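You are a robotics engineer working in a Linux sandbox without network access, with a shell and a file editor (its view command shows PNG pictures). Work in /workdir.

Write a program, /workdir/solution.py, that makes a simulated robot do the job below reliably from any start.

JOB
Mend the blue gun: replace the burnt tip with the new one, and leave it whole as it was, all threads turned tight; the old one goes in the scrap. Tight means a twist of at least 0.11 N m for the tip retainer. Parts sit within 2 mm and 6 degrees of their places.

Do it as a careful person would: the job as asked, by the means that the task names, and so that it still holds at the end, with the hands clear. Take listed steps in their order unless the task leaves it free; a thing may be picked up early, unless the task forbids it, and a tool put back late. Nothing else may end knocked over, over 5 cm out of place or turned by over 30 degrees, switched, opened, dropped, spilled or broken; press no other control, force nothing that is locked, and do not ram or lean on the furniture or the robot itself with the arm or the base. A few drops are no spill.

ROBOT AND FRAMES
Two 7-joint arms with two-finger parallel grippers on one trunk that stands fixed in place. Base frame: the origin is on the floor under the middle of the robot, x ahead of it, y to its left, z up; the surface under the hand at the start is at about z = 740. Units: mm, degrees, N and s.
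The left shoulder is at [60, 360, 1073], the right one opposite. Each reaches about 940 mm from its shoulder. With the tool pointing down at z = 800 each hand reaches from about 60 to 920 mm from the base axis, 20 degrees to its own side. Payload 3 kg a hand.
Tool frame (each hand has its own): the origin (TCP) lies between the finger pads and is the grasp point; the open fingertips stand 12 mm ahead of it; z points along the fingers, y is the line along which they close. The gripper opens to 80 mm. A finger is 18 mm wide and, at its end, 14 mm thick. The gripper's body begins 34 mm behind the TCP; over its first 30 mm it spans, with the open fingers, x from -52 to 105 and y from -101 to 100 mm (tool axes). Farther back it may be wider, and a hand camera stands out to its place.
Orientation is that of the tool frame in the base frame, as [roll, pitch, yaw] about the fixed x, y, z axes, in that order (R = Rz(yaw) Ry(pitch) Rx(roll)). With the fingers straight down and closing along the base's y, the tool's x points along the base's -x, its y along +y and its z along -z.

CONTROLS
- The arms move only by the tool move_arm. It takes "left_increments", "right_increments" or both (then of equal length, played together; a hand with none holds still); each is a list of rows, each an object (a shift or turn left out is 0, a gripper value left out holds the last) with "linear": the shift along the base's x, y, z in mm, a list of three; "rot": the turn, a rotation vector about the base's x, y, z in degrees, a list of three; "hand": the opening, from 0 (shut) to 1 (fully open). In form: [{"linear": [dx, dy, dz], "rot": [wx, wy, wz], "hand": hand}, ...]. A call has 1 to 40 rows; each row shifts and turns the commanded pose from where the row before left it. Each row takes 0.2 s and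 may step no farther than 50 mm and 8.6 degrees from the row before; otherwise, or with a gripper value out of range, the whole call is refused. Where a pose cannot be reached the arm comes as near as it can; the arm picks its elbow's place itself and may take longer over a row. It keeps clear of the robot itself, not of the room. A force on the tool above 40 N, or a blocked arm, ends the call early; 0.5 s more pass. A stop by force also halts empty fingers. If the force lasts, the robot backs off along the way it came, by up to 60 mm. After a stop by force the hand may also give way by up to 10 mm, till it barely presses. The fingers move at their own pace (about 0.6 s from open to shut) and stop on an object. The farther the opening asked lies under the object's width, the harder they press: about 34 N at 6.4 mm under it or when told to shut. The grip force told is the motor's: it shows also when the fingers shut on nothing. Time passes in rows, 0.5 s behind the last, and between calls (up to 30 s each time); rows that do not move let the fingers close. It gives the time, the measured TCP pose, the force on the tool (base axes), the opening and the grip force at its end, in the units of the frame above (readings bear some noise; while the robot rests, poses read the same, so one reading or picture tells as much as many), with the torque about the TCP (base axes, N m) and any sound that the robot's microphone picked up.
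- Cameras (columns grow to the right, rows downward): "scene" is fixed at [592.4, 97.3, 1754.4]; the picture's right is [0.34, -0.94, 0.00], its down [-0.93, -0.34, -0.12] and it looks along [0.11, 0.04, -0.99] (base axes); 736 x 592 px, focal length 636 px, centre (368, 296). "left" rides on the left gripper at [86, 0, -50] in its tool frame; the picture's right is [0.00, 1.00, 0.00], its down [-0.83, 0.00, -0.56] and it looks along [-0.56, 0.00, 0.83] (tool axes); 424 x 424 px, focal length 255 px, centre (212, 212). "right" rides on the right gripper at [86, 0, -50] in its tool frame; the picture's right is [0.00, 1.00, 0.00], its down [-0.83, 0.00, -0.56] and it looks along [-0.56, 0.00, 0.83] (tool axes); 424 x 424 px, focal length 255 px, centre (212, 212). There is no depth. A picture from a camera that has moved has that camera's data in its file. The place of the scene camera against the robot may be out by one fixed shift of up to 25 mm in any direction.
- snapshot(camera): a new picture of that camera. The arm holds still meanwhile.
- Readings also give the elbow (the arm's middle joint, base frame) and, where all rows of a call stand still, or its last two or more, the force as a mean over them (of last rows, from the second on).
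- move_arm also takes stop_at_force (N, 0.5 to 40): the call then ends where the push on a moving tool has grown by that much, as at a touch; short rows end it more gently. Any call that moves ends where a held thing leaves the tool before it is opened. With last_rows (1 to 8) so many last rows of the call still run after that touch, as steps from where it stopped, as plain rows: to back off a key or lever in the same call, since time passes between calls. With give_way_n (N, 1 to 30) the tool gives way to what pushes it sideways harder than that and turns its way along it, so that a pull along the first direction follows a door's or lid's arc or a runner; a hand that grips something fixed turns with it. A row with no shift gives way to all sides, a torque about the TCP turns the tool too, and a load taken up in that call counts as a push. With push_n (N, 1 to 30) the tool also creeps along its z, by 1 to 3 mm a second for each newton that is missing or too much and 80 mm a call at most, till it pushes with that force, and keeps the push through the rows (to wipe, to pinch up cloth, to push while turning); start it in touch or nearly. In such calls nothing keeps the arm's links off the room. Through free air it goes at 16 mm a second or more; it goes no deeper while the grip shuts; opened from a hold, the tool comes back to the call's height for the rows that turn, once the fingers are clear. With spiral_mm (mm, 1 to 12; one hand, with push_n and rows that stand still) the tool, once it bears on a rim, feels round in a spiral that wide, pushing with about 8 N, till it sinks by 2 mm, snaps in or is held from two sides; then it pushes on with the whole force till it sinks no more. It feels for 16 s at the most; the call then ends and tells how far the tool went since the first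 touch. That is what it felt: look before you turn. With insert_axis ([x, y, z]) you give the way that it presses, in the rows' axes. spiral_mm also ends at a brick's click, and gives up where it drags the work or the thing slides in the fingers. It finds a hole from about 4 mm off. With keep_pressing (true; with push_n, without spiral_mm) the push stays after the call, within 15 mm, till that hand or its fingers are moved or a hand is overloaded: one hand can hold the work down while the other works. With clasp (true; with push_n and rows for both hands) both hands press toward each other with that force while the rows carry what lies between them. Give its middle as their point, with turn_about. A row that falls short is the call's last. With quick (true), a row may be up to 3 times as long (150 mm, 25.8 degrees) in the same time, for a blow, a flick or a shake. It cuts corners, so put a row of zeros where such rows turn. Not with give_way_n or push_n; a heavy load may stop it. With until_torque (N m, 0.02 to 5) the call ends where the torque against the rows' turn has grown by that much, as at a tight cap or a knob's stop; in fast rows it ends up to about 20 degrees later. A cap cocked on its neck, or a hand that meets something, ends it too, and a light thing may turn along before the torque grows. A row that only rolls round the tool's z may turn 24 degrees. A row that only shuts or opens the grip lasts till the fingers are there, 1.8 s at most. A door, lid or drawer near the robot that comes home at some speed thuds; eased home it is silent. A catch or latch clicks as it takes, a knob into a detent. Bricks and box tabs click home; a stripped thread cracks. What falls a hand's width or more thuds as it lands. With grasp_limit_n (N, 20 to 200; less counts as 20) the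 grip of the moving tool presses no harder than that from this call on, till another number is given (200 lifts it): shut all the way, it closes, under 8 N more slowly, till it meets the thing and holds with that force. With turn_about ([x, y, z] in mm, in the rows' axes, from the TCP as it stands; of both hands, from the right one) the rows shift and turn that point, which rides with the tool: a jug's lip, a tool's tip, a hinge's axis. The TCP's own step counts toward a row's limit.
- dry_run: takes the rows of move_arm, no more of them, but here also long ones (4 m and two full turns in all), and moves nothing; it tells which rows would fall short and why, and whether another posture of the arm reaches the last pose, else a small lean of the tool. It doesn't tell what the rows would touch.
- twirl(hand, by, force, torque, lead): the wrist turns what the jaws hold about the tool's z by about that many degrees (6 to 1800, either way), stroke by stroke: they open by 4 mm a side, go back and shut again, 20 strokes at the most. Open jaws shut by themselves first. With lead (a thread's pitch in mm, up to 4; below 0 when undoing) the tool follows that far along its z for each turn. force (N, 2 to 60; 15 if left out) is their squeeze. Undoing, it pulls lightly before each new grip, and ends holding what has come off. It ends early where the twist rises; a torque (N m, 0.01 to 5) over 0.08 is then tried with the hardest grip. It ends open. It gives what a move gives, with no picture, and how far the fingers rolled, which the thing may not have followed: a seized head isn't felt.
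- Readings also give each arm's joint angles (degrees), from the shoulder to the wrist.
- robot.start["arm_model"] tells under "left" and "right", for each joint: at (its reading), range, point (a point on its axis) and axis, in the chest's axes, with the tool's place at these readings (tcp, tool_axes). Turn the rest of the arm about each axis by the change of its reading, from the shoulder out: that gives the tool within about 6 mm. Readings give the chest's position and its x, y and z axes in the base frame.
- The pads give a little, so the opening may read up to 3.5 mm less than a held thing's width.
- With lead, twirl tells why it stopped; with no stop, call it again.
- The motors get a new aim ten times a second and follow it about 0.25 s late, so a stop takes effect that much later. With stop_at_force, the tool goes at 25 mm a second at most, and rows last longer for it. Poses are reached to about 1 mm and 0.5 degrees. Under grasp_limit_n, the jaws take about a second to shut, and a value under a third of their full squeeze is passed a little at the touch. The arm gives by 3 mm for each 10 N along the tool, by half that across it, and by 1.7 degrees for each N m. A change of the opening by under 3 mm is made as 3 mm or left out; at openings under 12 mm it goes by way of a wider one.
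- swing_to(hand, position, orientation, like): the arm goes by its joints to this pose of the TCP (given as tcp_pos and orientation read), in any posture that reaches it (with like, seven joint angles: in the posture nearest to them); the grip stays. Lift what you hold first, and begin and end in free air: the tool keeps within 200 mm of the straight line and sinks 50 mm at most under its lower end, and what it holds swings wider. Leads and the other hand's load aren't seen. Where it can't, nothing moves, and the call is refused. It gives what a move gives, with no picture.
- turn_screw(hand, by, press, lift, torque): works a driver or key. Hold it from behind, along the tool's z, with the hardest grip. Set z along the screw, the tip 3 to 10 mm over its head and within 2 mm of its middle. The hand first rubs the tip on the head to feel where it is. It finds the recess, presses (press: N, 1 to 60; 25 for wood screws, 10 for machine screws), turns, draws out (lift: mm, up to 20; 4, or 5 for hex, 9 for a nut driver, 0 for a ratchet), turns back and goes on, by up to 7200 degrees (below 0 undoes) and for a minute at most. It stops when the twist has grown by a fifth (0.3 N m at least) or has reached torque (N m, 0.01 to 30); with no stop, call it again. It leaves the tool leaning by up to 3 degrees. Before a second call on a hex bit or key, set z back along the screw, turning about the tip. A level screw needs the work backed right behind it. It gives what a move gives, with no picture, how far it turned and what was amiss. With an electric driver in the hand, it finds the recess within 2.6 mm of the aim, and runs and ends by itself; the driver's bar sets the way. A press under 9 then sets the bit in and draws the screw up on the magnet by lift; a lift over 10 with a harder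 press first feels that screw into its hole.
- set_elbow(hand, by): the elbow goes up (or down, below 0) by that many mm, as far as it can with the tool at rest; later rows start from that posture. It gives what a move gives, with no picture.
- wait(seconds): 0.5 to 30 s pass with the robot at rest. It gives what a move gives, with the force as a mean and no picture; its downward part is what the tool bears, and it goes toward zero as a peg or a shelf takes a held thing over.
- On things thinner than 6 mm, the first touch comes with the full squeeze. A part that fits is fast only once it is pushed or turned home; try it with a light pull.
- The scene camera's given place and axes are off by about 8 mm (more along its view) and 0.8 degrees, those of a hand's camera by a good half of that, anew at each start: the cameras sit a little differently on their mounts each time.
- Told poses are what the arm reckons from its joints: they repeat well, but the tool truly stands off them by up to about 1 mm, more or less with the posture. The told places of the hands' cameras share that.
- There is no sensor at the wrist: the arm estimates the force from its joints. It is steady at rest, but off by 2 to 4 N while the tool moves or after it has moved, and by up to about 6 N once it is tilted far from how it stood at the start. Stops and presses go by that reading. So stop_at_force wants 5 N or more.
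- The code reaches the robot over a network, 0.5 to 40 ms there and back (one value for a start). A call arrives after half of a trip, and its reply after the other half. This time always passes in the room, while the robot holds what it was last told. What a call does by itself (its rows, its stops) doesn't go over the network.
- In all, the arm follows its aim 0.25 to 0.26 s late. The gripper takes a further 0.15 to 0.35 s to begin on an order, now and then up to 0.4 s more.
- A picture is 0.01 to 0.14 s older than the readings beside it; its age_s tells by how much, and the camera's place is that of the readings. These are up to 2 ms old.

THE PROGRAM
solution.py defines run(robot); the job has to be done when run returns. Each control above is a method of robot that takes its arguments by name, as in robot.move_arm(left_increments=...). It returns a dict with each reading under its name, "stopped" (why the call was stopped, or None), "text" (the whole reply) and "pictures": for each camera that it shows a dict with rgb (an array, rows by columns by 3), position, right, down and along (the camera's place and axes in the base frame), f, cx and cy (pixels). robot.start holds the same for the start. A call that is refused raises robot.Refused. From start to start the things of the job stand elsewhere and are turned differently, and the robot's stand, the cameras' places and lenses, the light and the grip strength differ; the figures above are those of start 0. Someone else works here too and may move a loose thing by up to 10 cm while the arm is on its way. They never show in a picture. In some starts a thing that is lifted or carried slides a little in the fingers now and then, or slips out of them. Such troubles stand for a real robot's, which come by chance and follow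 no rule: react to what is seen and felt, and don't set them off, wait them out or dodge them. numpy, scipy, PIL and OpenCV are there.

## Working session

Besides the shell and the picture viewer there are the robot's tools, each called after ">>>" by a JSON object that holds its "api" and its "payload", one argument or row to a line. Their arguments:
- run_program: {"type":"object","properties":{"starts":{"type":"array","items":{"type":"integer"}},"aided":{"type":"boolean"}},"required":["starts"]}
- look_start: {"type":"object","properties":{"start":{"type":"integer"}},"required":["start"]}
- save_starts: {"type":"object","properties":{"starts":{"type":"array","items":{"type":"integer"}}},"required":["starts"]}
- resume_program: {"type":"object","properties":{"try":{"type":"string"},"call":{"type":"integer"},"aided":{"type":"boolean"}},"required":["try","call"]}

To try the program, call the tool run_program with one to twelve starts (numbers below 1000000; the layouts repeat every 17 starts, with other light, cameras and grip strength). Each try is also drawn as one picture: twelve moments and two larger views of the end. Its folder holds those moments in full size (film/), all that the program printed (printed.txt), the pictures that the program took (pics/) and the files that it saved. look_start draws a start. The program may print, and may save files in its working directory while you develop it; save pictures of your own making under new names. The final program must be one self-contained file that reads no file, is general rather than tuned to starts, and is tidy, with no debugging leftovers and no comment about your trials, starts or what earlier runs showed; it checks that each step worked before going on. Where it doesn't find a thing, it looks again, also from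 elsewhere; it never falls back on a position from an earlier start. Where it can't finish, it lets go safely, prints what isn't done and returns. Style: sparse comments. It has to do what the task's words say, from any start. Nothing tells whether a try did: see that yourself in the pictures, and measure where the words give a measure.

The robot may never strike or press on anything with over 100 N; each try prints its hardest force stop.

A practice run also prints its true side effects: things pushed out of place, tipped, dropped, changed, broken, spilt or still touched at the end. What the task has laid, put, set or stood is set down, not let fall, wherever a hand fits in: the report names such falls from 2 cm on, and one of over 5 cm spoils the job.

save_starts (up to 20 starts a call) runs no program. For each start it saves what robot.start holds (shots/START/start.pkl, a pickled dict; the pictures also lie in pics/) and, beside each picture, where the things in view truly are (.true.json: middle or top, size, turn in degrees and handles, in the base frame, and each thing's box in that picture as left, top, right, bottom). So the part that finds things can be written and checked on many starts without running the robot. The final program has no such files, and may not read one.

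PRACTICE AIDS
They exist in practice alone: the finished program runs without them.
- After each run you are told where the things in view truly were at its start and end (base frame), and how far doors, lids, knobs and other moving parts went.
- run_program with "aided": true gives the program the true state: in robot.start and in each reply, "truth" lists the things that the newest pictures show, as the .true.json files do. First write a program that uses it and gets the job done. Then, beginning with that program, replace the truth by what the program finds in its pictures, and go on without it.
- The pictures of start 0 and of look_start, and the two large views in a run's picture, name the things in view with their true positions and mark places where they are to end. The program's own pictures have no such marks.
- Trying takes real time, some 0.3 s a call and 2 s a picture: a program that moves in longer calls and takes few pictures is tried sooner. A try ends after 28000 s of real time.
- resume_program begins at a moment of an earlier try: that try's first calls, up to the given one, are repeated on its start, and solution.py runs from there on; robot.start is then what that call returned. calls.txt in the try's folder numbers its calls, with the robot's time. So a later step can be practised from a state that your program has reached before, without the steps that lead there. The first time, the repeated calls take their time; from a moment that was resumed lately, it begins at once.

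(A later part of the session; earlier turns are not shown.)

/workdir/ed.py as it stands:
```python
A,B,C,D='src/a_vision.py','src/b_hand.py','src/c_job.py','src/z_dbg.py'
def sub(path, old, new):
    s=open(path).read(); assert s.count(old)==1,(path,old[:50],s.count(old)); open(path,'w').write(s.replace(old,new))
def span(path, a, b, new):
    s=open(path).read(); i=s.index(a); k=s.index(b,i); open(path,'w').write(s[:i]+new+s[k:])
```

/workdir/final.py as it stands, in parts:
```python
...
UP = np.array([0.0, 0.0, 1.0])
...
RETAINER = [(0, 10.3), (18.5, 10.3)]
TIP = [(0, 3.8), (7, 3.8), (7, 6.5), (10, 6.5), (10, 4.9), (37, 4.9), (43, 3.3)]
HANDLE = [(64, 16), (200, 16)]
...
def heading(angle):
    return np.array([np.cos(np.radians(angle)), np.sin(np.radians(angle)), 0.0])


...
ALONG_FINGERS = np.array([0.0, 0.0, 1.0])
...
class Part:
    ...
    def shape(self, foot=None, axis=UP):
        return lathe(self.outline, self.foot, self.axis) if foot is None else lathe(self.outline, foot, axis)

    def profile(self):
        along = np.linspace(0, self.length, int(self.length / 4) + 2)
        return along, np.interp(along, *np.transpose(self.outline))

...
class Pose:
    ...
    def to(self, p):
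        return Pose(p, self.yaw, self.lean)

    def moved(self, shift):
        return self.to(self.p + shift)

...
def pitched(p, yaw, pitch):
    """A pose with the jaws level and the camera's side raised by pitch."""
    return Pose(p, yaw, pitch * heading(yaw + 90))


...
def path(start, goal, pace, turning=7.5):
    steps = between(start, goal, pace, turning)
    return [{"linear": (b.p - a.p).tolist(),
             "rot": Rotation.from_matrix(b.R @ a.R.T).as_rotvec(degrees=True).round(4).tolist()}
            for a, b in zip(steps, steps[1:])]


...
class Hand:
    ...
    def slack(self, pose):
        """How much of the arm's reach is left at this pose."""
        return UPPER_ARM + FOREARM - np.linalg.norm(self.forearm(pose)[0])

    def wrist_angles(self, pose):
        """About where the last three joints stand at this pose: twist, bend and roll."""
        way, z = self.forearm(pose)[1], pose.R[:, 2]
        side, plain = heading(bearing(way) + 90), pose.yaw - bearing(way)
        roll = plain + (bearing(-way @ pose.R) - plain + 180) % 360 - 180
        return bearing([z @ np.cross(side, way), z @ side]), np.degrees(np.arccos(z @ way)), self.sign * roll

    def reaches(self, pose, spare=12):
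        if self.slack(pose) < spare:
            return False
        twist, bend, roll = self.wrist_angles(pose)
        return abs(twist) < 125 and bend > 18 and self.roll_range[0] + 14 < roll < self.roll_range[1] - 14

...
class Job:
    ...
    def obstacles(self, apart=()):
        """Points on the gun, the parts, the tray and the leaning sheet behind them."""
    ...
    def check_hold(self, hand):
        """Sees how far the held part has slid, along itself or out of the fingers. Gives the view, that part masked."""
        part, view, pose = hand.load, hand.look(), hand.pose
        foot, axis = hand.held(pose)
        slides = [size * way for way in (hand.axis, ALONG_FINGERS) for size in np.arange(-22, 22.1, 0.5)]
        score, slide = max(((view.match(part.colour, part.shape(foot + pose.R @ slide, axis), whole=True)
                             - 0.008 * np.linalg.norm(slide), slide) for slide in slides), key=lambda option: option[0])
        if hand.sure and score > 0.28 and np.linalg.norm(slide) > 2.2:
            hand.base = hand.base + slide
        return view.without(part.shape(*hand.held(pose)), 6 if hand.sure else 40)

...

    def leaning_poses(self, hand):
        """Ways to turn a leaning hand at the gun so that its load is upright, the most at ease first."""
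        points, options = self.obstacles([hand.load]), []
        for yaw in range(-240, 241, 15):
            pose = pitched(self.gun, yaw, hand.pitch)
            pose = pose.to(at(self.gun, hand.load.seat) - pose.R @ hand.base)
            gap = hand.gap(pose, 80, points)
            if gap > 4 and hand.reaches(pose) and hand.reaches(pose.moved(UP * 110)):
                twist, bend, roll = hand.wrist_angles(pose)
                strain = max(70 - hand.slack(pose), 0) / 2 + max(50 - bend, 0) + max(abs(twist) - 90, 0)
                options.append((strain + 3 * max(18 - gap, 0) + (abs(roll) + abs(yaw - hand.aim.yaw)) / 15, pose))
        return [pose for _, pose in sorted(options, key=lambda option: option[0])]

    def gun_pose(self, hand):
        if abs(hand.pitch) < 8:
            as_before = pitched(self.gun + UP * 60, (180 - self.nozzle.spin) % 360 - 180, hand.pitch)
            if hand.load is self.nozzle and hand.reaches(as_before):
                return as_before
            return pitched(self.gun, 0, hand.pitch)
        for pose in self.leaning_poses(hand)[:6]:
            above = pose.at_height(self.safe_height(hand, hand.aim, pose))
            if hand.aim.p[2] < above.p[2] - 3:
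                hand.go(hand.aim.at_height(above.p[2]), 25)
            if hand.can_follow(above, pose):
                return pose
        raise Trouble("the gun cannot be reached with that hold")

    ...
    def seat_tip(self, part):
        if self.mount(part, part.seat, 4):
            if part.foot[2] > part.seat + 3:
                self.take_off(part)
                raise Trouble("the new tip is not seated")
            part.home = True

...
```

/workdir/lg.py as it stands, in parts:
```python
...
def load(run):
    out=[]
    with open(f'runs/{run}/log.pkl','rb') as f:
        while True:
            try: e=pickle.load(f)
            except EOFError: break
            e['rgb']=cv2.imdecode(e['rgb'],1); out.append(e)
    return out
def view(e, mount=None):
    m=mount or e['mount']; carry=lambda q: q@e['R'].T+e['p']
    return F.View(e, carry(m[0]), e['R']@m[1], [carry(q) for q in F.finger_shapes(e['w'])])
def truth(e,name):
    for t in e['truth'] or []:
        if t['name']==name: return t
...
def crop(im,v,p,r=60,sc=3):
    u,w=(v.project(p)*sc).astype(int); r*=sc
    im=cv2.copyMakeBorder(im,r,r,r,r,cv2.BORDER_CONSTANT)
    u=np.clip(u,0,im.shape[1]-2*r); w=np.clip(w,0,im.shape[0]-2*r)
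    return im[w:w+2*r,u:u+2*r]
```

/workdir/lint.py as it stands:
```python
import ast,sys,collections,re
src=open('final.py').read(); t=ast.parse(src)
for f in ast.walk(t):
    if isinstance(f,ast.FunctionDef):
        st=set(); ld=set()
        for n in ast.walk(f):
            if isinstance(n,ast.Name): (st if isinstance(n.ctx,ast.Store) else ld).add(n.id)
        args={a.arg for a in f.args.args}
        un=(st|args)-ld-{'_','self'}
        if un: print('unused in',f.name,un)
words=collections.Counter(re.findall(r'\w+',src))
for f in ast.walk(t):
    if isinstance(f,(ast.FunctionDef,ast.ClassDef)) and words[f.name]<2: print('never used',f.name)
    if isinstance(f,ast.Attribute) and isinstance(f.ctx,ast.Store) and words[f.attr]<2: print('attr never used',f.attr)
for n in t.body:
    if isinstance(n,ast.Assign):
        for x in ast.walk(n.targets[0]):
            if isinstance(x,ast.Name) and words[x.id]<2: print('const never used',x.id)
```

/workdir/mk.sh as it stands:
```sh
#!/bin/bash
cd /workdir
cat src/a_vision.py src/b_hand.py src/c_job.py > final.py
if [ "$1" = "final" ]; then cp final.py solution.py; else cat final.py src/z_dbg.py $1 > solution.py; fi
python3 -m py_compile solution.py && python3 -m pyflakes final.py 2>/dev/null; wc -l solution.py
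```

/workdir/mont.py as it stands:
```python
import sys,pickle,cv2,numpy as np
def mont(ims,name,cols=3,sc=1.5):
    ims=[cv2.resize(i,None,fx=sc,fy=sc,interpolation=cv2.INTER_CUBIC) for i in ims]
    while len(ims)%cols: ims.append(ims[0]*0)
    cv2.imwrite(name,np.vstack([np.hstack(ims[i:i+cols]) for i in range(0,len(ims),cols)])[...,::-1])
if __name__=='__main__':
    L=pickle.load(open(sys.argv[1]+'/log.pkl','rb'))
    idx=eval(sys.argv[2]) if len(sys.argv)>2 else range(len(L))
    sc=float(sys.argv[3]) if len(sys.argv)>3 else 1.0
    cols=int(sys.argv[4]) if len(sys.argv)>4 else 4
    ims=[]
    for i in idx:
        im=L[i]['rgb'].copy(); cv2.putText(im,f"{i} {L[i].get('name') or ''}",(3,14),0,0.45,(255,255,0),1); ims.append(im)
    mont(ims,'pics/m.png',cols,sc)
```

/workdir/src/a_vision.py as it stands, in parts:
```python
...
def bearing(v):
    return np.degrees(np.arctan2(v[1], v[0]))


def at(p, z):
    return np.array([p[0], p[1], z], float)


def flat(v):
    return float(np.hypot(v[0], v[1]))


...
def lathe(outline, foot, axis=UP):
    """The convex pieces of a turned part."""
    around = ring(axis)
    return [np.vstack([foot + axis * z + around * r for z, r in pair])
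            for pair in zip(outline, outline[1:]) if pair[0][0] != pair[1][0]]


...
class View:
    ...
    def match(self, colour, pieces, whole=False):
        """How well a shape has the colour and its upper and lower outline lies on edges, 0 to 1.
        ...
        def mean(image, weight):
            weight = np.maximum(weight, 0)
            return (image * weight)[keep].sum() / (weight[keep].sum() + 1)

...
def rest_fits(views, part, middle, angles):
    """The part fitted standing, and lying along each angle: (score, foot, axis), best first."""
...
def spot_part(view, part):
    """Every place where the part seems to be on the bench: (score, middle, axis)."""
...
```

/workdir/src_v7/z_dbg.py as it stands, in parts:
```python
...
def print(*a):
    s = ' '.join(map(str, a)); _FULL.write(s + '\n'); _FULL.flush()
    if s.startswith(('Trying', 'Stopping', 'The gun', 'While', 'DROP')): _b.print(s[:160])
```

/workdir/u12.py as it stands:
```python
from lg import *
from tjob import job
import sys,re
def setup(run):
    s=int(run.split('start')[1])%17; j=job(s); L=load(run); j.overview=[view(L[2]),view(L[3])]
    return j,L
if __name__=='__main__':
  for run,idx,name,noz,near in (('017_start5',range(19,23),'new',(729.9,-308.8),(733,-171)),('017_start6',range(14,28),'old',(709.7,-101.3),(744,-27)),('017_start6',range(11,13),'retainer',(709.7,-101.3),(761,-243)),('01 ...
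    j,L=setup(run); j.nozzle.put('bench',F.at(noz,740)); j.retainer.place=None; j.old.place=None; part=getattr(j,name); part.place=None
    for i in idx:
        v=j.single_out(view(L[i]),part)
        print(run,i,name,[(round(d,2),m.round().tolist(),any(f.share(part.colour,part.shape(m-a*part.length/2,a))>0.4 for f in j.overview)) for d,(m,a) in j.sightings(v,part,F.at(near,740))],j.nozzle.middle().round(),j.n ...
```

```bash
cd /workdir && cat > w5.py <<'EOF'
from lg import *
from w3 import R
import multiprocessing as mp, itertools
S=np.arange(-12,12.1,0.5)
OUT={'now':F.TIP,
 'cone':[(0,3.8),(7,3.8),(9,6.5),(10,6.5),(10,4.9),(37,4.9),(43,3.3)],
 'cone2':[(0,3.5),(8,3.5),(8,6.5),(11,6.5),(11,4.9),(37,4.9),(43,3.0)],
 'cone3':[(0,3.5),(8,3.5),(9,6.5),(11,6.5),(11,4.9),(37,4.9),(43,3.0)],
 'cone4':[(0,3.5),(6,3.5),(9,6.5),(11,6.5),(11,4.9),(35,4.9),(43,3.0)],
 'thin':[(0,3.5),(7,3.5),(7,6.5),(10,6.5),(10,4.9),(37,4.9),(43,3.0)]}
def one(run):
    L=load(run); out=[]
    for r in R:
        if r['run']!=run or r['part']!='new tip' or np.linalg.norm(r['off'])>2.5: continue
        e=L[r['i']]; v=view(e); ax=r['ax']; foot=e['R']@e['base']+e['p']
        out.append((abs(r['axis'][2])>0.8,r['off']@r['axis'],[[v.match('copper',F.lathe(o,foot+ax*s,ax),True) for s in S] for o in OUT.values()]))
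    return out
if __name__=='__main__':
    res=sum(mp.Pool(2).map(one,sorted({r['run'] for r in R if r['part']=='new tip'}),1),[])
    for up in (True,False):
        for k,n in enumerate(OUT):
            c=np.array([x[2][k] for x in res if x[0]==up]); t=np.array([x[1] for x in res if x[0]==up]); a=S[c.argmax(1)]
            print(up,n,len(c),'slide read mean %.2f sd %.2f range %.1f %.1f'%(a.mean(),a.std(),a.min(),a.max()),'err sd %.2f'%(a-t).std(),'peak',np.percentile(c.max(1),[0,5,50]))
EOF
python3 w5.py
```

```text
True now 42 slide read mean -0.20 sd 0.76 range -2.0 2.5 err sd 0.75 peak [0.38 0.42 0.56]
True cone 42 slide read mean -0.46 sd 0.49 range -2.0 0.5 err sd 0.56 peak [0.47 0.51 0.69]
True cone2 42 slide read mean -0.26 sd 0.47 range -1.5 0.5 err sd 0.53 peak [0.52 0.56 0.76]
True cone3 42 slide read mean -0.38 sd 0.47 range -2.0 0.5 err sd 0.54 peak [0.56 0.6  0.81]
True cone4 42 slide read mean -0.32 sd 0.50 range -2.0 0.5 err sd 0.56 peak [0.58 0.62 0.84]
True thin 42 slide read mean -0.26 sd 0.49 range -1.5 0.5 err sd 0.56 peak [0.45 0.49 0.66]
False now 26 slide read mean 0.40 sd 0.64 range -1.0 2.0 err sd 0.45 peak [0.37 0.46 0.61]
False cone 26 slide read mean 0.27 sd 0.68 range -1.0 1.5 err sd 0.47 peak [0.37 0.48 0.63]
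False cone2 26 slide read mean 0.35 sd 0.79 range -1.0 1.5 err sd 0.57 peak [0.38 0.57 0.77]
False cone3 26 slide read mean 0.25 sd 0.85 range -1.5 1.5 err sd 0.62 peak [0.38 0.59 0.78]
False cone4 26 slide read mean 0.35 sd 0.89 range -1.0 1.5 err sd 0.62 peak [0.4  0.59 0.8 ]
False thin 26 slide read mean 0.46 sd 0.73 range -1.0 1.5 err sd 0.50 peak [0.37 0.55 0.73]
```

```bash
cd /workdir && cat > w6.py <<'EOF'
from lg import *
from w5 import OUT
L=load('021_start218'); ims=[]
for i in (17,21,25,26):
    e=L[i]; v=view(e); t=np.array(truth(e,'new tip')['centre'],float)
    sc=6; im=cv2.resize(e['rgb'],None,fx=sc,fy=sc,interpolation=cv2.INTER_CUBIC)
    ims.append(cv2.resize(crop(im,v,t,60 if i<26 else 90,sc),(720,720)))
cv2.imwrite('m.png',np.vstack([np.hstack(ims[:2]),np.hstack(ims[2:])])[...,::-1])
EOF
python3 w6.py
```

```text
(no output)
```

View /workdir/m.png

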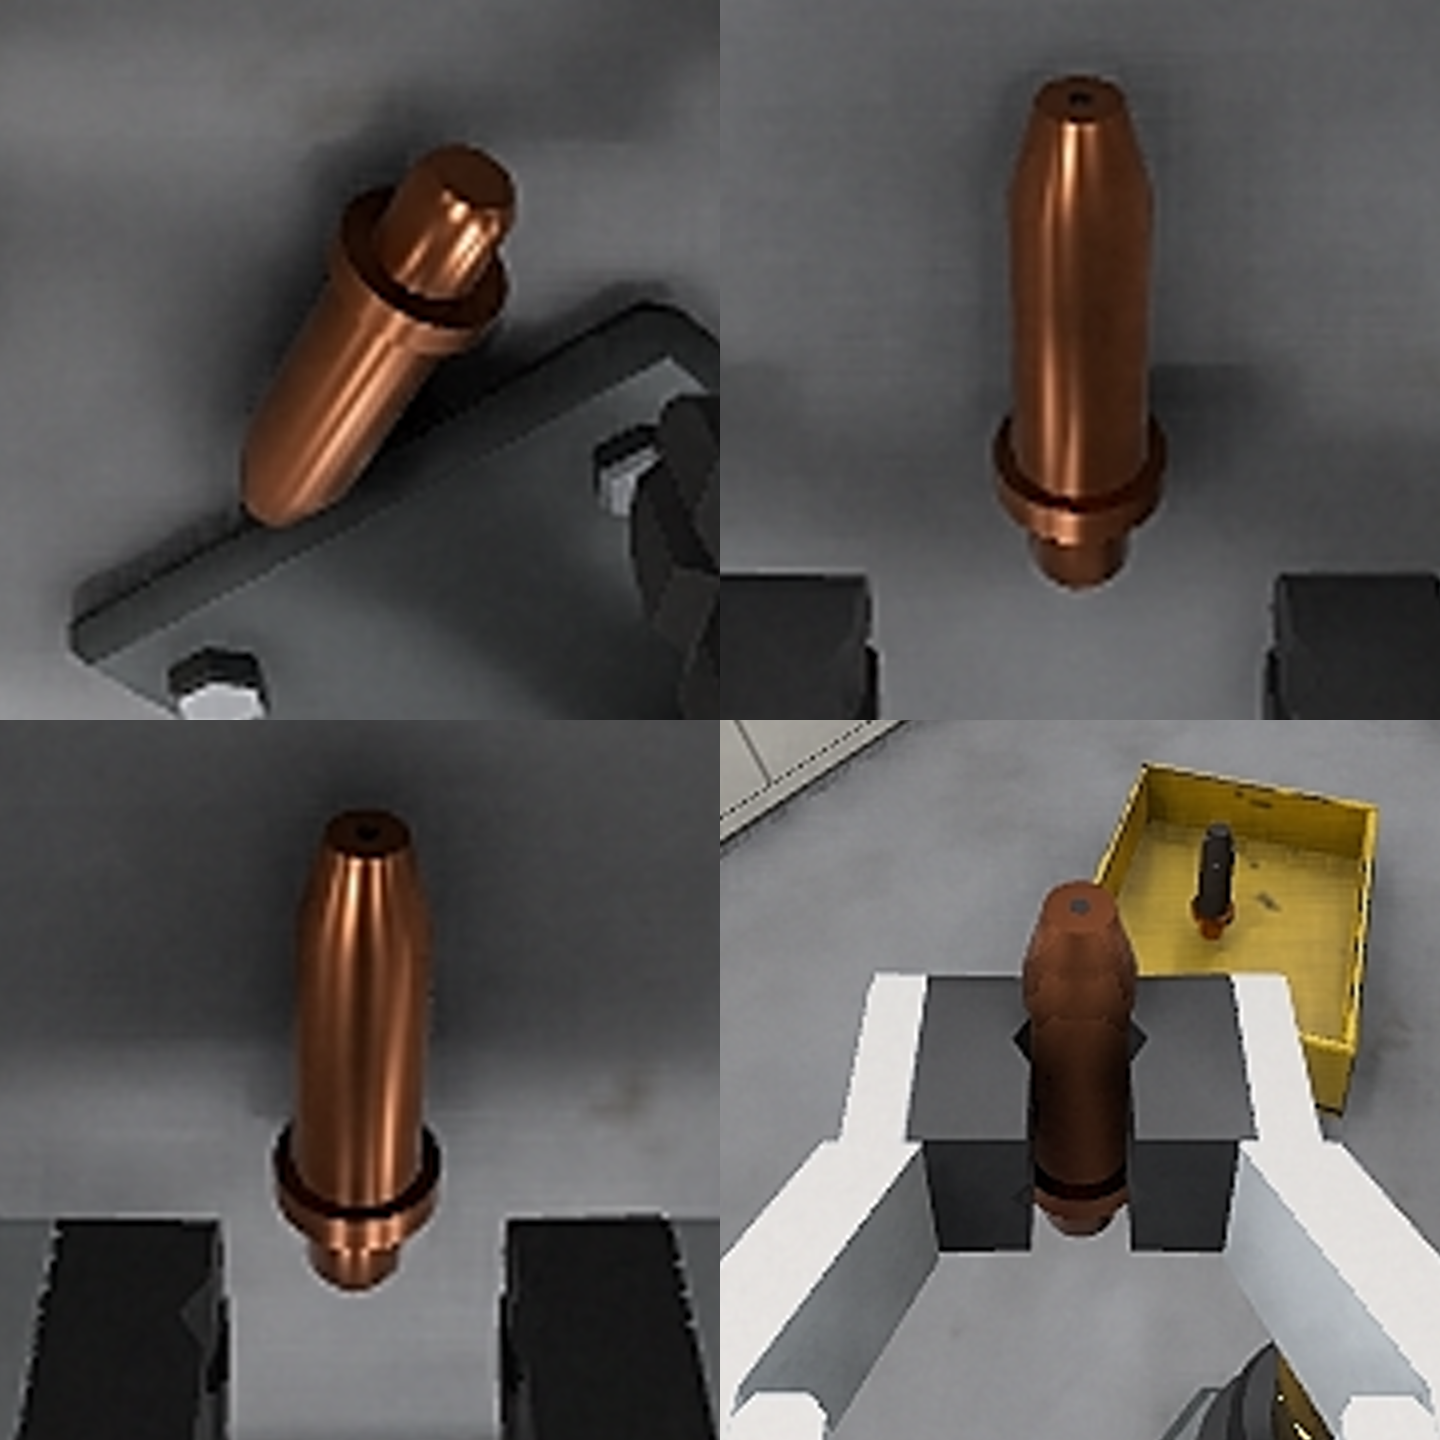

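```bash
cd /workdir && cat > w7.py <<'EOF'
from lg import *
from w3 import R
rs=[r for r in R if r['part']=='new tip' and np.linalg.norm(r['off'])<1.6 and r['run'][:3] in('018','019','020','021') and r['name'].startswith('set_on')]
up=[r for r in rs if abs(r['axis'][2])>0.9][:14]; side=[r for r in rs if abs(r['axis'][2])<0.9][:7]
data=[]; cache={}
for r in up+side:
    if r['run'] not in cache: cache={r['run']:load(r['run'])}
    e=cache[r['run']][r['i']]; data.append((view(e),e['R']@e['base']+e['p'],r['ax'],e['R']))
def outline(x):
    r0,r1,z1,z2,rc,rb,zt,rn=x
    return [(0,r0),(1.5,r1),(z1,r1),(z1,rc),(z2,rc),(z2,rb),(zt,rb),(43,rn)]
def score(x):
    o=outline(x)
    return np.mean([max(v.match('copper',F.lathe(o,f+ax*s,ax),True) for s in np.arange(-2,2.1,0.5)) for v,f,ax,Rm in data])
x=np.array([3.0,3.7,8,10.5,6.4,4.9,35,3.0]); step=np.array([.25,.2,.5,.5,.2,0,1,.2]); best=score(x); print(len(up),len(side),best)
for it in range(3):
    for k in range(8):
        for sg in (1,-1):
            while step[k]:
                y=x.copy(); y[k]+=sg*step[k]; s=score(y)
                if s>best+0.001: x,best=y,s
                else: break
    print(x,best)
EOF
time python3 w7.py
```

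```text
14 7 0.808496
[ 2.25  3.5   9.5  11.5   6.4   4.9  35.    2.6 ] 0.90131706
[ 2.   3.5  9.5 11.5  6.4  4.9 35.   2.6] 0.9031831
[ 2.   3.5  9.5 11.5  6.4  4.9 35.   2.6] 0.9031831
real	0m13.560s
user	0m13.340s
sys	0m0.324s
```

```bash
cd /workdir && cat > w8.py <<'EOF'
from lg import *
import glob, os, multiprocessing as mp
OUT={'now':F.TIP,'new':[(0,3.1),(9,3.6),(9,6.4),(11.3,6.4),(11.3,4.9),(35,4.9),(43,2.8)]}
S=np.arange(-6,6.1,0.5)
def one(run):
    L=load(run); out=[]
    for i,(a,b) in enumerate(zip(L,L[1:])):
        for name,col in (('new tip','copper'),('burnt tip','burnt')):
            t=truth(b,name)
            if t is None or a['side']!=b['side']: continue
            c=np.array(t['centre'],float)
            if a['name']==b['name']=='pick_up/locate' and F.flat(c-b['p'])<6 and F.flat(c-a['p'])<6:
                vs=[view(a),view(b)]; row=[]
                for o in OUT.values():
                    part=F.Part(name,o,col,9.2,28,848,'bench'); part.foot=c
                    sight=min([(F.flat(m-c),m,ax) for s,m,ax in F.spot_part(vs[1],part)],key=lambda q:q[0],default=None)
                    if sight is None or sight[0]>30: row.append([np.nan]*5); continue
                    fs=F.rest_fits(vs,part,sight[1],F.bearing(sight[2])+np.arange(0,360,45))
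                    s,f,ax=fs[0]; other=max([q[0] for q in fs if q[2]@ax<0.7])
                    row.append([*(f+ax*21.5-c),s,s-other])
                out.append(('loc',name,t['tilt']>45,row))
            if name=='new tip' and a['name']==b['name']=='seen_on_gun/gun_views' and c[2]>865 and F.flat(c-b['p'])<6:
                r=truth(b,'tip retainer')
                if r is None or r['centre'][2]>800: continue
                vs=[view(a),view(b)]; row=[]
                for o in OUT.values():
                    s,l=max((np.prod([v.match(col,F.lathe(o,F.at(c,848+l))) for v in vs]),l) for l in np.arange(-4,30,0.5))
                    row.append([s,l])
                out.append(('gun',name,False,row))
            if b['name']=='set_on/check_hold' and b['load']==name:
                v=view(b); ax=b['R']@b['axis']; f=b['R']@b['base']+b['p']
                if np.linalg.norm(c-f-ax*21.5)<2:
                    out.append(('hold',name,abs(b['axis'][2])<0.9,[max((v.match(col,F.lathe(o,f+ax*s,ax),True),s) for s in S) for o in OUT.values()]))
    return out
if __name__=='__main__':
    runs=sorted(os.path.basename(os.path.dirname(p)) for p in glob.glob('runs/0[12]*/log.pkl') if p[5:8]>='018')
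    res=sum(mp.Pool(2).map(one,runs,1),[])
    for key in sorted({r[:3] for r in res}):
        a=np.array([r[3] for r in res if r[:3]==key],float); print(key,len(a))
        for k,n in enumerate(OUT): print('   ',n,'nan',np.isnan(a[:,k,0]).sum(),'mean',np.nanmean(a[:,k],0),'sd',np.nanstd(a[:,k],0),'min',np.nanmin(a[:,k],0),'max',np.nanmax(a[:,k],0))
EOF
time timeout 570 python3 w8.py
```

```text
('gun', 'new tip', False) 26
    now nan 0 mean [ 0.47 -1.5 ] sd [0.04 0.65] min [ 0.39 -3.5 ] max [ 0.54 -0.5 ]
    new nan 0 mean [ 0.57 -0.08] sd [0.06 0.73] min [ 0.43 -2.  ] max [0.67 1.  ]
('hold', 'new tip', np.False_) 29
    now nan 0 mean [ 0.56 -0.07] sd [0.09 0.84] min [ 0.38 -2.  ] max [0.71 2.5 ]
    new nan 0 mean [ 0.87 -0.28] sd [0.09 0.48] min [ 0.64 -1.5 ] max [0.96 0.5 ]
('hold', 'new tip', np.True_) 7
    now nan 0 mean [0.65 0.07] sd [0.09 0.68] min [ 0.46 -1.  ] max [0.77 1.  ]
    new nan 0 mean [0.91 0.21] sd [0.05 0.88] min [ 0.81 -1.  ] max [0.95 1.5 ]
('loc', 'burnt tip', False) 7
    now nan 0 mean [-0.12  0.   -0.62  0.86  0.46] sd [0.43 0.48 0.99 0.03 0.02] min [-0.56 -0.6  -1.93  0.81  0.44] max [0.49 0.72 1.31 0.9  0.5 ]
    new nan 0 mean [-0.19 -0.02 -0.27  0.89  0.47] sd [0.42 0.48 1.13 0.03 0.02] min [-0.64 -0.62 -1.71  0.84  0.44] max [0.41 0.72 2.05 0.92 0.5 ]
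('loc', 'new tip', False) 37
    now nan 0 mean [ 0.26 -0.11  0.51  0.85  0.46] sd [0.5  0.56 1.06 0.05 0.03] min [-0.84 -1.87 -1.57  0.71  0.39] max [1.24 0.89 2.56 0.9  0.5 ]
    new nan 0 mean [ 0.18 -0.12  0.64  0.9   0.5 ] sd [0.5  0.56 1.06 0.06 0.04] min [-0.9  -1.88 -1.34  0.75  0.41] max [1.14 0.94 2.5  0.96 0.55]
('loc', 'new tip', True) 24
    now nan 0 mean [ 0.44  0.07 -0.15  0.84  0.02] sd [0.54 0.68 1.1  0.02 0.01] min [-0.55 -1.05 -1.93  0.79  0.01] max [1.42 1.69 2.12 0.87 0.03]
    new nan 0 mean [ 0.3  -0.01  0.55  0.88  0.03] sd [0.47 0.61 1.05 0.02 0.01] min [-0.46 -1.39 -0.9   0.83  0.01] max [1.34 1.57 2.76 0.9  0.04]
real	0m36.664s
user	1m10.706s
sys	0m0.597s
```

```bash
cd /workdir && cat > e11.py <<'EOF'
from ed import *
sub(A,"TIP = [(0, 3.8), (7, 3.8), (7, 6.5), (10, 6.5), (10, 4.9), (37, 4.9), (43, 3.3)]","TIP = [(0, 3.1), (9, 3.6), (9, 6.4), (11.3, 6.4), (11.3, 4.9), (35, 4.9), (43, 2.8)]")
sub(B,'''        return along, np.interp(along, *np.transpose(self.outline))''','''        return along, np.max([np.interp(along + d, *np.transpose(self.outline)) for d in (-1, 1)], 0)''')
span(C,'''        slides = [size * way''','''        if hand.sure and score > 0.28''','''
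        def odds(slide):
            against = 0.008 * np.linalg.norm(slide) + 0.02 * max(-slide @ ALONG_FINGERS, 0)
            return view.match(part.colour, part.shape(foot + pose.R @ slide, axis), whole=True) - against

        slide = max((size * way for way in (hand.axis, ALONG_FINGERS) for size in np.arange(-22, 22.1, 0.5)), key=odds)
''')
sub(C,"if hand.sure and score > 0.28 and","if hand.sure and odds(slide) > 0.28 and")
sub(C,"            if part.foot[2] > part.seat + 3:","            if part.foot[2] > part.seat + 4:")
span(C,'''    def leaning_poses(self, hand):''','''        for pose in self.leaning_poses(hand)[:6]:''','''    def leaning_poses(self, hand):
        """Ways to turn a leaning hand at the gun so that its load is upright, the most at ease first."""
        points, options = self.obstacles([hand.load]), []
        for yaw in range(-240, 241, 15):
            pose = pitched(self.gun, yaw, hand.pitch)
            pose = pose.to(at(self.gun, hand.load.seat) - pose.R @ hand.base)
            gap = hand.gap(pose, 80, points)
            if gap > 4 and hand.reaches(pose) and hand.reaches(pose.moved(UP * 110)):
                twist, bend, roll = hand.wrist_angles(pose)
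                strain = max(70 - hand.slack(pose), 0) / 2 + max(50 - bend, 0) + max(abs(twist) - 90, 0)
                as_before = hand.load is self.nozzle and heading(yaw + self.nozzle.spin)[0] > 0.995
                turning = (abs(roll) + abs(yaw - hand.aim.yaw)) / 15
                options.append((strain + 3 * max(18 - gap, 0) + turning - 30 * as_before, pose))
        return [pose for _, pose in sorted(options, key=lambda option: option[0])]

    def gun_pose(self, hand):
        if abs(hand.pitch) < 8:
            as_before = pitched(self.gun + UP * 60, (180 - self.nozzle.spin) % 360 - 180, hand.pitch)
            if hand.load is self.nozzle and hand.reaches(as_before):
                return as_before
            return pitched(self.gun, 0, hand.pitch)
''')
EOF
python3 e11.py && ./mk.sh && python3 lint.py && awk 'length > 120' final.py && grep -n -A14 "def check_hold" final.py && python3 - <<'EOF'
import final as F, numpy as np
p=F.Part("new tip", F.TIP, "copper", 9.2, 28, 848, None); print(np.round(p.profile(),1))
EOF
timeout 500 python3 tnom.py
```

```text
1594 solution.py
1032:    def check_hold(self, hand):
1033-        """Sees how far the held part has slid, along itself or out of the fingers. Gives the view, that part masked."""
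1034-        part, view, pose = hand.load, hand.look(), hand.pose
1035-        foot, axis = hand.held(pose)
1036-
1037-        def odds(slide):
1038-            against = 0.008 * np.linalg.norm(slide) + 0.02 * max(-slide @ ALONG_FINGERS, 0)
1039-            return view.match(part.colour, part.shape(foot + pose.R @ slide, axis), whole=True) - against
1040-
1041-        slide = max((size * way for way in (hand.axis, ALONG_FINGERS) for size in np.arange(-22, 22.1, 0.5)), key=odds)
1042-        if hand.sure and odds(slide) > 0.28 and np.linalg.norm(slide) > 2.2:
1043-            hand.base = hand.base + slide
1044-        return view.without(part.shape(*hand.held(pose)), 6 if hand.sure else 40)
1045-
1046-    # Taking
[[ 0.   3.9  7.8 11.7 15.6 19.5 23.5 27.4 31.3 35.2 39.1 43. ]
 [ 3.2  3.4  3.6  6.4  4.9  4.9  4.9  4.9  4.9  4.9  4.1  3.1]]
L13 l g[730  90] noz>[670  22] ret>[634 178] scrap14 r45 new>[ 598 -110] l0 l0 l6
L14 r g[730 -60] noz>[ 734 -240] ret>[646   4] scrap3 r0 r0 r5
L15 r g[730  40] noz>[702 -52] ret>[ 730 -200] scrap32 r0 r0 r6
L16 l g[730  90] noz>[642 110] ret>[654 298] scrap14 l15 l0 l5
L0 l g[730  90] noz>[650 298] ret>[654  38] bur>[618 -34] r0 scrap21 l0 l0 l5
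L1 l g[730  90] noz>[642  50] ret>[638 202] bur>[574 -86] r0 scrap21 l0 l0 l5
L2 r g[780 -60] noz>[ 764 -252] ret>[688 -32] scrap12 r0 r0 r5
L3 r g[730 -10] noz>[738 -94] ret>[ 722 -242] scrap5 r0 r0 r6
L4 l g[730  90] noz>[638 142] ret>[658 -46] scrap13 l2 l0 l5
L5 r g[ 730 -210] noz>[ 746 -298] ret>[ 638 -182] scrap6 r23 r0 r6
L6 r g[730 -10] noz>[ 722 -106] ret>[ 722 -258] scrap9 r0 r0 r6
L7 l g[730  90] noz>[638 142] ret>[654 294] bur>[742 -10] r2 scrap9 l0 l0 l5
L8 l g[730  90] noz>[646  58] ret>[638 210] scrap16 l16 l0 l5
L9 r g[730 -10] noz>[ 770 -134] ret>[618  34] scrap14 r0 r0 r5
L10 l g[730  90] noz>[642  98] ret>[658 318] scrap16 r45 new>[754  -2] l1 l0 l5
L11 l g[730 -10] noz>[634  66] ret>[658 226] scrap24 l0 l0 l5
L12 r g[ 730 -110] noz>[ 734 -194] ret>[642 -74] scrap15 r0 r0 r7
```

>>> {"api": "run_program", "payload": {
  "starts": [310,301,309,303],
  "aided": true
}}

```text
start 310: the program ran to its end; ended at 443 s after 173 calls; force stops 0; side effects: none; picture: runs/024_start310/film.png
truly, at the start (base frame, mm): new tip middle [715.0, 11.0, 761.0], turned -28.0 degrees; gas nozzle middle [730.0, 90.0, 856.0], turned -90.0 degrees; burnt tip middle [730.0, 90.0, 869.0], turned -90.0 degrees; scrap top [823.0, 11.0, 744.0], turned -99.0 degrees; turned boss middle [680.0, -200.0, 751.0], turned -90.0 degrees; copper clamp pad middle [680.0, -280.0, 745.0], turned -90.0 degrees; foot plate middle [777.0, -255.0, 763.0], turned -90.0 degrees; red star knob middle [670.0, -370.0, 753.0], turned -90.0 degrees; plate rest middle [825.0, -255.0, 750.0], turned -90.0 degrees; top plate middle [873.0, -255.0, 763.0], turned -90.0 degrees; tip holder middle [603.0, 42.0, 747.0], turned -114.0 degrees
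truly, at the end (base frame, mm): new tip middle [730.0, 90.0, 869.0], turned -73.0 degrees; gas nozzle middle [730.0, 90.0, 856.0], turned -90.0 degrees; burnt tip middle [800.0, 25.0, 761.0], turned -113.0 degrees; scrap top [822.0, 11.0, 744.0], turned -99.0 degrees; red star knob middle [670.0, -370.0, 753.0], turned -90.0 degrees; bronze impeller middle [700.0, 570.0, 749.0], turned -90.0 degrees
The gun is mended.

start 301: the program ran to its end; ended at 478 s after 178 calls; force stops 0; side effects: none; picture: runs/024_start301/film.png
truly, at the start (base frame, mm): new tip middle [579.0, -163.0, 761.0], turned 41.0 degrees; gas nozzle middle [730.0, -110.0, 856.0], turned -90.0 degrees; scrap top [908.0, -210.0, 744.0], turned -83.0 degrees; turned boss middle [680.0, -400.0, 751.0], turned -90.0 degrees; copper clamp pad middle [680.0, -480.0, 745.0], turned -90.0 degrees; tip holder middle [763.0, -285.0, 747.0], turned -121.0 degrees; bronze impeller middle [700.0, 370.0, 749.0], turned -90.0 degrees; foot plate middle [777.0, -455.0, 763.0], turned -90.0 degrees
truly, at the end (base frame, mm): new tip middle [730.0, -110.0, 869.0], turned 42.0 degrees; gas nozzle middle [730.0, -110.0, 856.0], turned 15.0 degrees; burnt tip middle [899.0, -228.0, 750.0], turned 96.0 degrees; scrap top [906.0, -210.0, 744.0], turned -83.0 degrees; red star knob middle [670.0, -570.0, 753.0], turned -90.0 degrees; copper clamp pad middle [680.0, -480.0, 745.0], turned -90.0 degrees; turned boss middle [680.0, -400.0, 751.0], turned -90.0 degrees; bronze impeller middle [700.0, 370.0, 749.0], turned -90.0 degrees
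The gun is mended.

start 309: the program ran to its end; ended at 474 s after 188 calls; force stops 0; side effects: none; picture: runs/024_start309/film.png
truly, at the start (base frame, mm): new tip middle [640.0, 70.0, 761.0], turned -18.0 degrees; gas nozzle middle [730.0, -10.0, 856.0], turned -90.0 degrees; scrap top [833.0, -112.0, 744.0], turned -102.0 degrees; turned boss middle [680.0, -300.0, 751.0], turned -90.0 degrees; tip holder middle [652.0, -111.0, 747.0], turned -94.0 degrees; copper clamp pad middle [680.0, -380.0, 745.0], turned -90.0 degrees
truly, at the end (base frame, mm): new tip middle [730.0, -10.0, 869.0], turned -18.0 degrees; gas nozzle middle [730.0, -10.0, 856.0], turned 15.0 degrees; burnt tip middle [825.0, -90.0, 750.0], turned 95.0 degrees; scrap top [833.0, -112.0, 744.0], turned -102.0 degrees; red star knob middle [670.0, -470.0, 753.0], turned -90.0 degrees; bronze impeller middle [700.0, 470.0, 749.0], turned -90.0 degrees; copper clamp pad middle [680.0, -380.0, 745.0], turned -90.0 degrees; turned boss middle [680.0, -300.0, 751.0], turned -90.0 degrees
Trying again: the burnt tip slipped out of the fingers.
The gun is mended.

start 303: the program ran to its end; ended at 475 s after 176 calls; force stops 0; side effects: none; picture: runs/024_start303/film.png
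truly, at the start (base frame, mm): new tip middle [596.0, -179.0, 761.0], turned 55.0 degrees; gas nozzle middle [730.0, -60.0, 856.0], turned -90.0 degrees; scrap top [836.0, -189.0, 744.0], turned -63.0 degrees
truly, at the end (base frame, mm): new tip middle [730.0, -60.0, 869.0], turned 55.0 degrees; gas nozzle middle [730.0, -60.0, 856.0], turned -91.0 degrees; burnt tip middle [840.0, -186.0, 765.0], turned -77.0 degrees; scrap top [836.0, -189.0, 744.0], turned -63.0 degrees; red star knob middle [670.0, -520.0, 753.0], turned -90.0 degrees; copper clamp pad middle [680.0, -430.0, 745.0], turned -90.0 degrees; turned boss middle [680.0, -350.0, 751.0], turned -90.0 degrees; bronze impeller middle [700.0, 420.0, 749.0], turned -90.0 degrees
Trying again: the nozzle slipped out of the fingers.
The gun is mended.
```

```bash
cd /workdir; grep -E "grasp .* nozzle|gun_pose|plan_park" runs/024_start301/full.txt | cut -c1-160; echo; grep -E ">>|Trying|PIC.*\||slipped|left the" runs/024_start309/full.txt | cut -c1-200 | sed -n 6,60p; echo; grep -E "scrap" runs/024_start310/full.txt | cut -c1-200 | tail -16
cat > w9.py <<'EOF'
from lg import *
L=load('024_start310'); ims=[]
for i,e in enumerate(L):
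    if 'seen_in_tray' in e['name'] or i==len(L)-1 or i==10:
        v=view(e); ims.append(crop(cv2.resize(e['rgb'],None,fx=3,fy=3,interpolation=cv2.INTER_CUBIC),v,np.array([822,11,750.]),80,3))
cv2.imwrite('m.png',np.hstack(ims)[...,::-1])
EOF
python3 w9.py
```

```text
   >> plan_park p[ 722.5 -209.9  786.1] yaw 60 lean 0 axis [0. 0. 1.]
   >> plan_park p[638.4 -74.  754.4] yaw 0 lean 0 axis [0. 0. 1.]
   >> gun_pose yaw 0 lean 0 J[ 0. 47. 20.]
   >> gun_pose yaw 0 lean 0 J[ 0. 47. 20.]
   >> grasp right nozzle p[ 723.  -209.8  786. ] yaw -45 pitch 0 open 41 square True
   >> gun_pose yaw 0 lean 0 J[ 0. 47. 20.]

   >> plan_park p[ 734.1 -122.3  786. ] yaw 60 lean 0 axis [0. 0. 1.]
   PIC 6 park/check_hold | tip retainer (730, -10, 856) tilt 0 yaw -90 | gas nozzle (735, -122, 947) tilt 0 yaw -30
   >> check_hold base [ 0.  0. 46.] pitch 0 sure True nozzle at [ 734.6 -122.   947. ] err [-0.4 -0.   0. ] true tilt 0
   >> plan_park p[634.1 -10.3 754.6] yaw 30 lean 0 axis [0. 0. 1.]
   PIC 7 park/check_hold | tip retainer (635, -9, 918) tilt 1 yaw 109 | gas nozzle (734, -122, 778) tilt 0 yaw -30
   >> check_hold base [ 0.1  0.  14.6] pitch 0 sure True retainer at [634.5  -9.5 918.4] err [-0.5 -0.5  0.4] true tilt 1
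#50 176s R discard/take_off n11  p[730.3 -10.1 905.7] y-0 l[-0.1  0.1] f[ 1.  0. -1.] w0.0 J[-1 62 28] stopped in row 11 (right hand): the held thing left the tool; the commanded pose is now the measu
   PIC 8 discard/take_off | tip retainer (635, -10, 749) tilt 0 yaw 108
Trying again: the burnt tip slipped out of the fingers.
   >> seen_on_gun burnt tip True 0.5
   PIC 11 scrap/check_hold | burnt tip (838, -112, 930) tilt 10 yaw -117
   >> check_hold base [ 0.   0.  32.8] pitch 0 sure True burnt tip at [ 837.7 -111.8  930.9] err [-0.3  0.2  0.9] true tilt 10
   PIC 12 scrap/seen_in_tray | burnt tip (825, -90, 750) tilt 94 yaw 95
   >> seen_in_tray True
   >> locate axis [0.0, 0.0, 1.0] new tip at [639.5  69.3 761.5] err [-0.5 -0.7  0.5] true tilt 0
   >> approach True
   >> grasp right new tip p[639.5  69.3 768. ] yaw 0 pitch 0 open 25 square True
   >> gun_pose yaw 0 lean 0 J[ 0. 54. 28.]
   PIC 16 set_on/check_hold | new tip (730, -40, 902) tilt 0 yaw -18
   >> check_hold base [-0. -0. 28.] pitch 0 sure True new tip at [730.2 -39.8 901.6] err [ 0.2  0.2 -0.4] true tilt 0
   PIC 17 seen_on_gun/gun_views | new tip (730, -10, 869) tilt 0 yaw -18
   >> seen_on_gun new tip True 1.0
   >> locate axis [0.0, 0.0, 1.0] retainer at [635.   -9.8 749.2] err [-0.   0.2  0.2] true tilt 0
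   >> approach True
   >> grasp right retainer p[635.   -9.8 754.5] yaw 45 pitch 0 open 37 square True
   >> gun_pose yaw 0 lean 0 J[ 0. 54. 28.]
   PIC 22 set_on/check_hold | tip retainer (729, -40, 926) tilt 0 yaw 69
   >> check_hold base [ 0.2 -0.  14.4] pitch 0 sure True retainer at [730.2 -40.5 925.6] err [ 1.2 -0.5 -0.4] true tilt 0
   PIC 23 seen_on_gun/gun_views | tip retainer (730, -10, 859) tilt 0 yaw 70
   >> seen_on_gun retainer True 3.0
   PIC 25 seen_on_gun/gun_views | tip retainer (730, -10, 856) tilt 0 yaw 68
   >> seen_on_gun retainer True 0.0
   >> locate axis [0.0, 0.0, 1.0] nozzle at [ 734.4 -122.2  778. ] err [ 0.4 -0.2  0. ] true tilt 0
   >> approach True
   >> grasp right nozzle p[ 734.4 -122.2  786. ] yaw -45 pitch 0 open 41 square True
   >> gun_pose yaw 0 lean 0 J[ 0. 54. 28.]
   PIC 30 set_on/check_hold | gas nozzle (730, -40, 954) tilt 0 yaw 15
   >> check_hold base [ 0.1 -0.  46. ] pitch 0 sure True nozzle at [729.9 -40.4 953.8] err [-0.1 -0.4 -0.2] true tilt 0
   PIC 31 seen_on_gun/gun_views | gas nozzle (730, -10, 866) tilt 0 yaw 15
   >> seen_on_gun nozzle True 10.0
   PIC 33 seen_on_gun/gun_views | gas nozzle (730, -10, 856) tilt 0 yaw 15
   >> seen_on_gun nozzle True -0.5

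   PIC 2 survey | new tip (715, 11, 761) tilt 0 yaw -28 | gas nozzle (730, 90, 856) tilt 0 yaw -90 | burnt tip (730, 90, 869) tilt 0 yaw -90 | scrap (823, 11, 744) tilt None yaw -99 | tip holder (603,
#50 179s L discard/scrap n2  p[729.5  89.8 942. ] y-0 l[0.1 0.1] f[ 0.  2. -0.] w9.1 J[-1 60 22]
#51 180s L discard/scrap n3  p[805.   20.  942.6] y-10 l[-4.  -9.4] f[-1.  0. -1.] w9.1 J[-3 60 16]
   PIC 8 scrap/check_hold | burnt tip (807, 19, 931) tilt 10 yaw -100
#53 181s L discard/scrap n1  p[805.1  18.8 942.6] y-10 l[-4.  -9.3] f[-1.  1. -0.] w9.1 J[-3 60 16]
#54 188s L discard/scrap n30 stop_a=12 p[805.5  19.3 798. ] y-10 l[-4.  -9.3] f[-1.  1.  1.] w9.1 J[-3 49 16]
#55 190s L discard/scrap n11 stop_a=6 p[805.6  19.1 778.5] y-10 l[-4.  -9.3] f[-0.  1.  1.] w9.1 J[-3 49 16]
#56 192s L discard/scrap n2  p[805.6  19.1 778.5] y-10 l[-4.  -9.3] f[-0.  1.  1.] w20.9 J[-3 49 16]
#57 193s L scrap/seen_in_tray n6  p[805.3  19.4 922.1] y-10 l[-4.  -9.2] f[0. 1. 0.] w20.9 J[-3 58 16]
#58 194s L scrap/seen_in_tray n3  p[772.5  33.2 950.9] y0 l[ 0.1 -0.4] f[-0.  0.  1.] w80.2 J[-1 72 25]
#59 195s L scrap/seen_in_tray n1  p[772.8  33.5 950.7] y0 l[ 0.1 -0.3] f[-0.  1.  1.] w80.2 J[-1 72 25]
   PIC 9 scrap/seen_in_tray | tip retainer (658, -47, 749) tilt 0 yaw -90 | burnt tip (800, 25, 761) tilt 45 yaw -113 | scrap (822, 11, 744) tilt None yaw -99
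```

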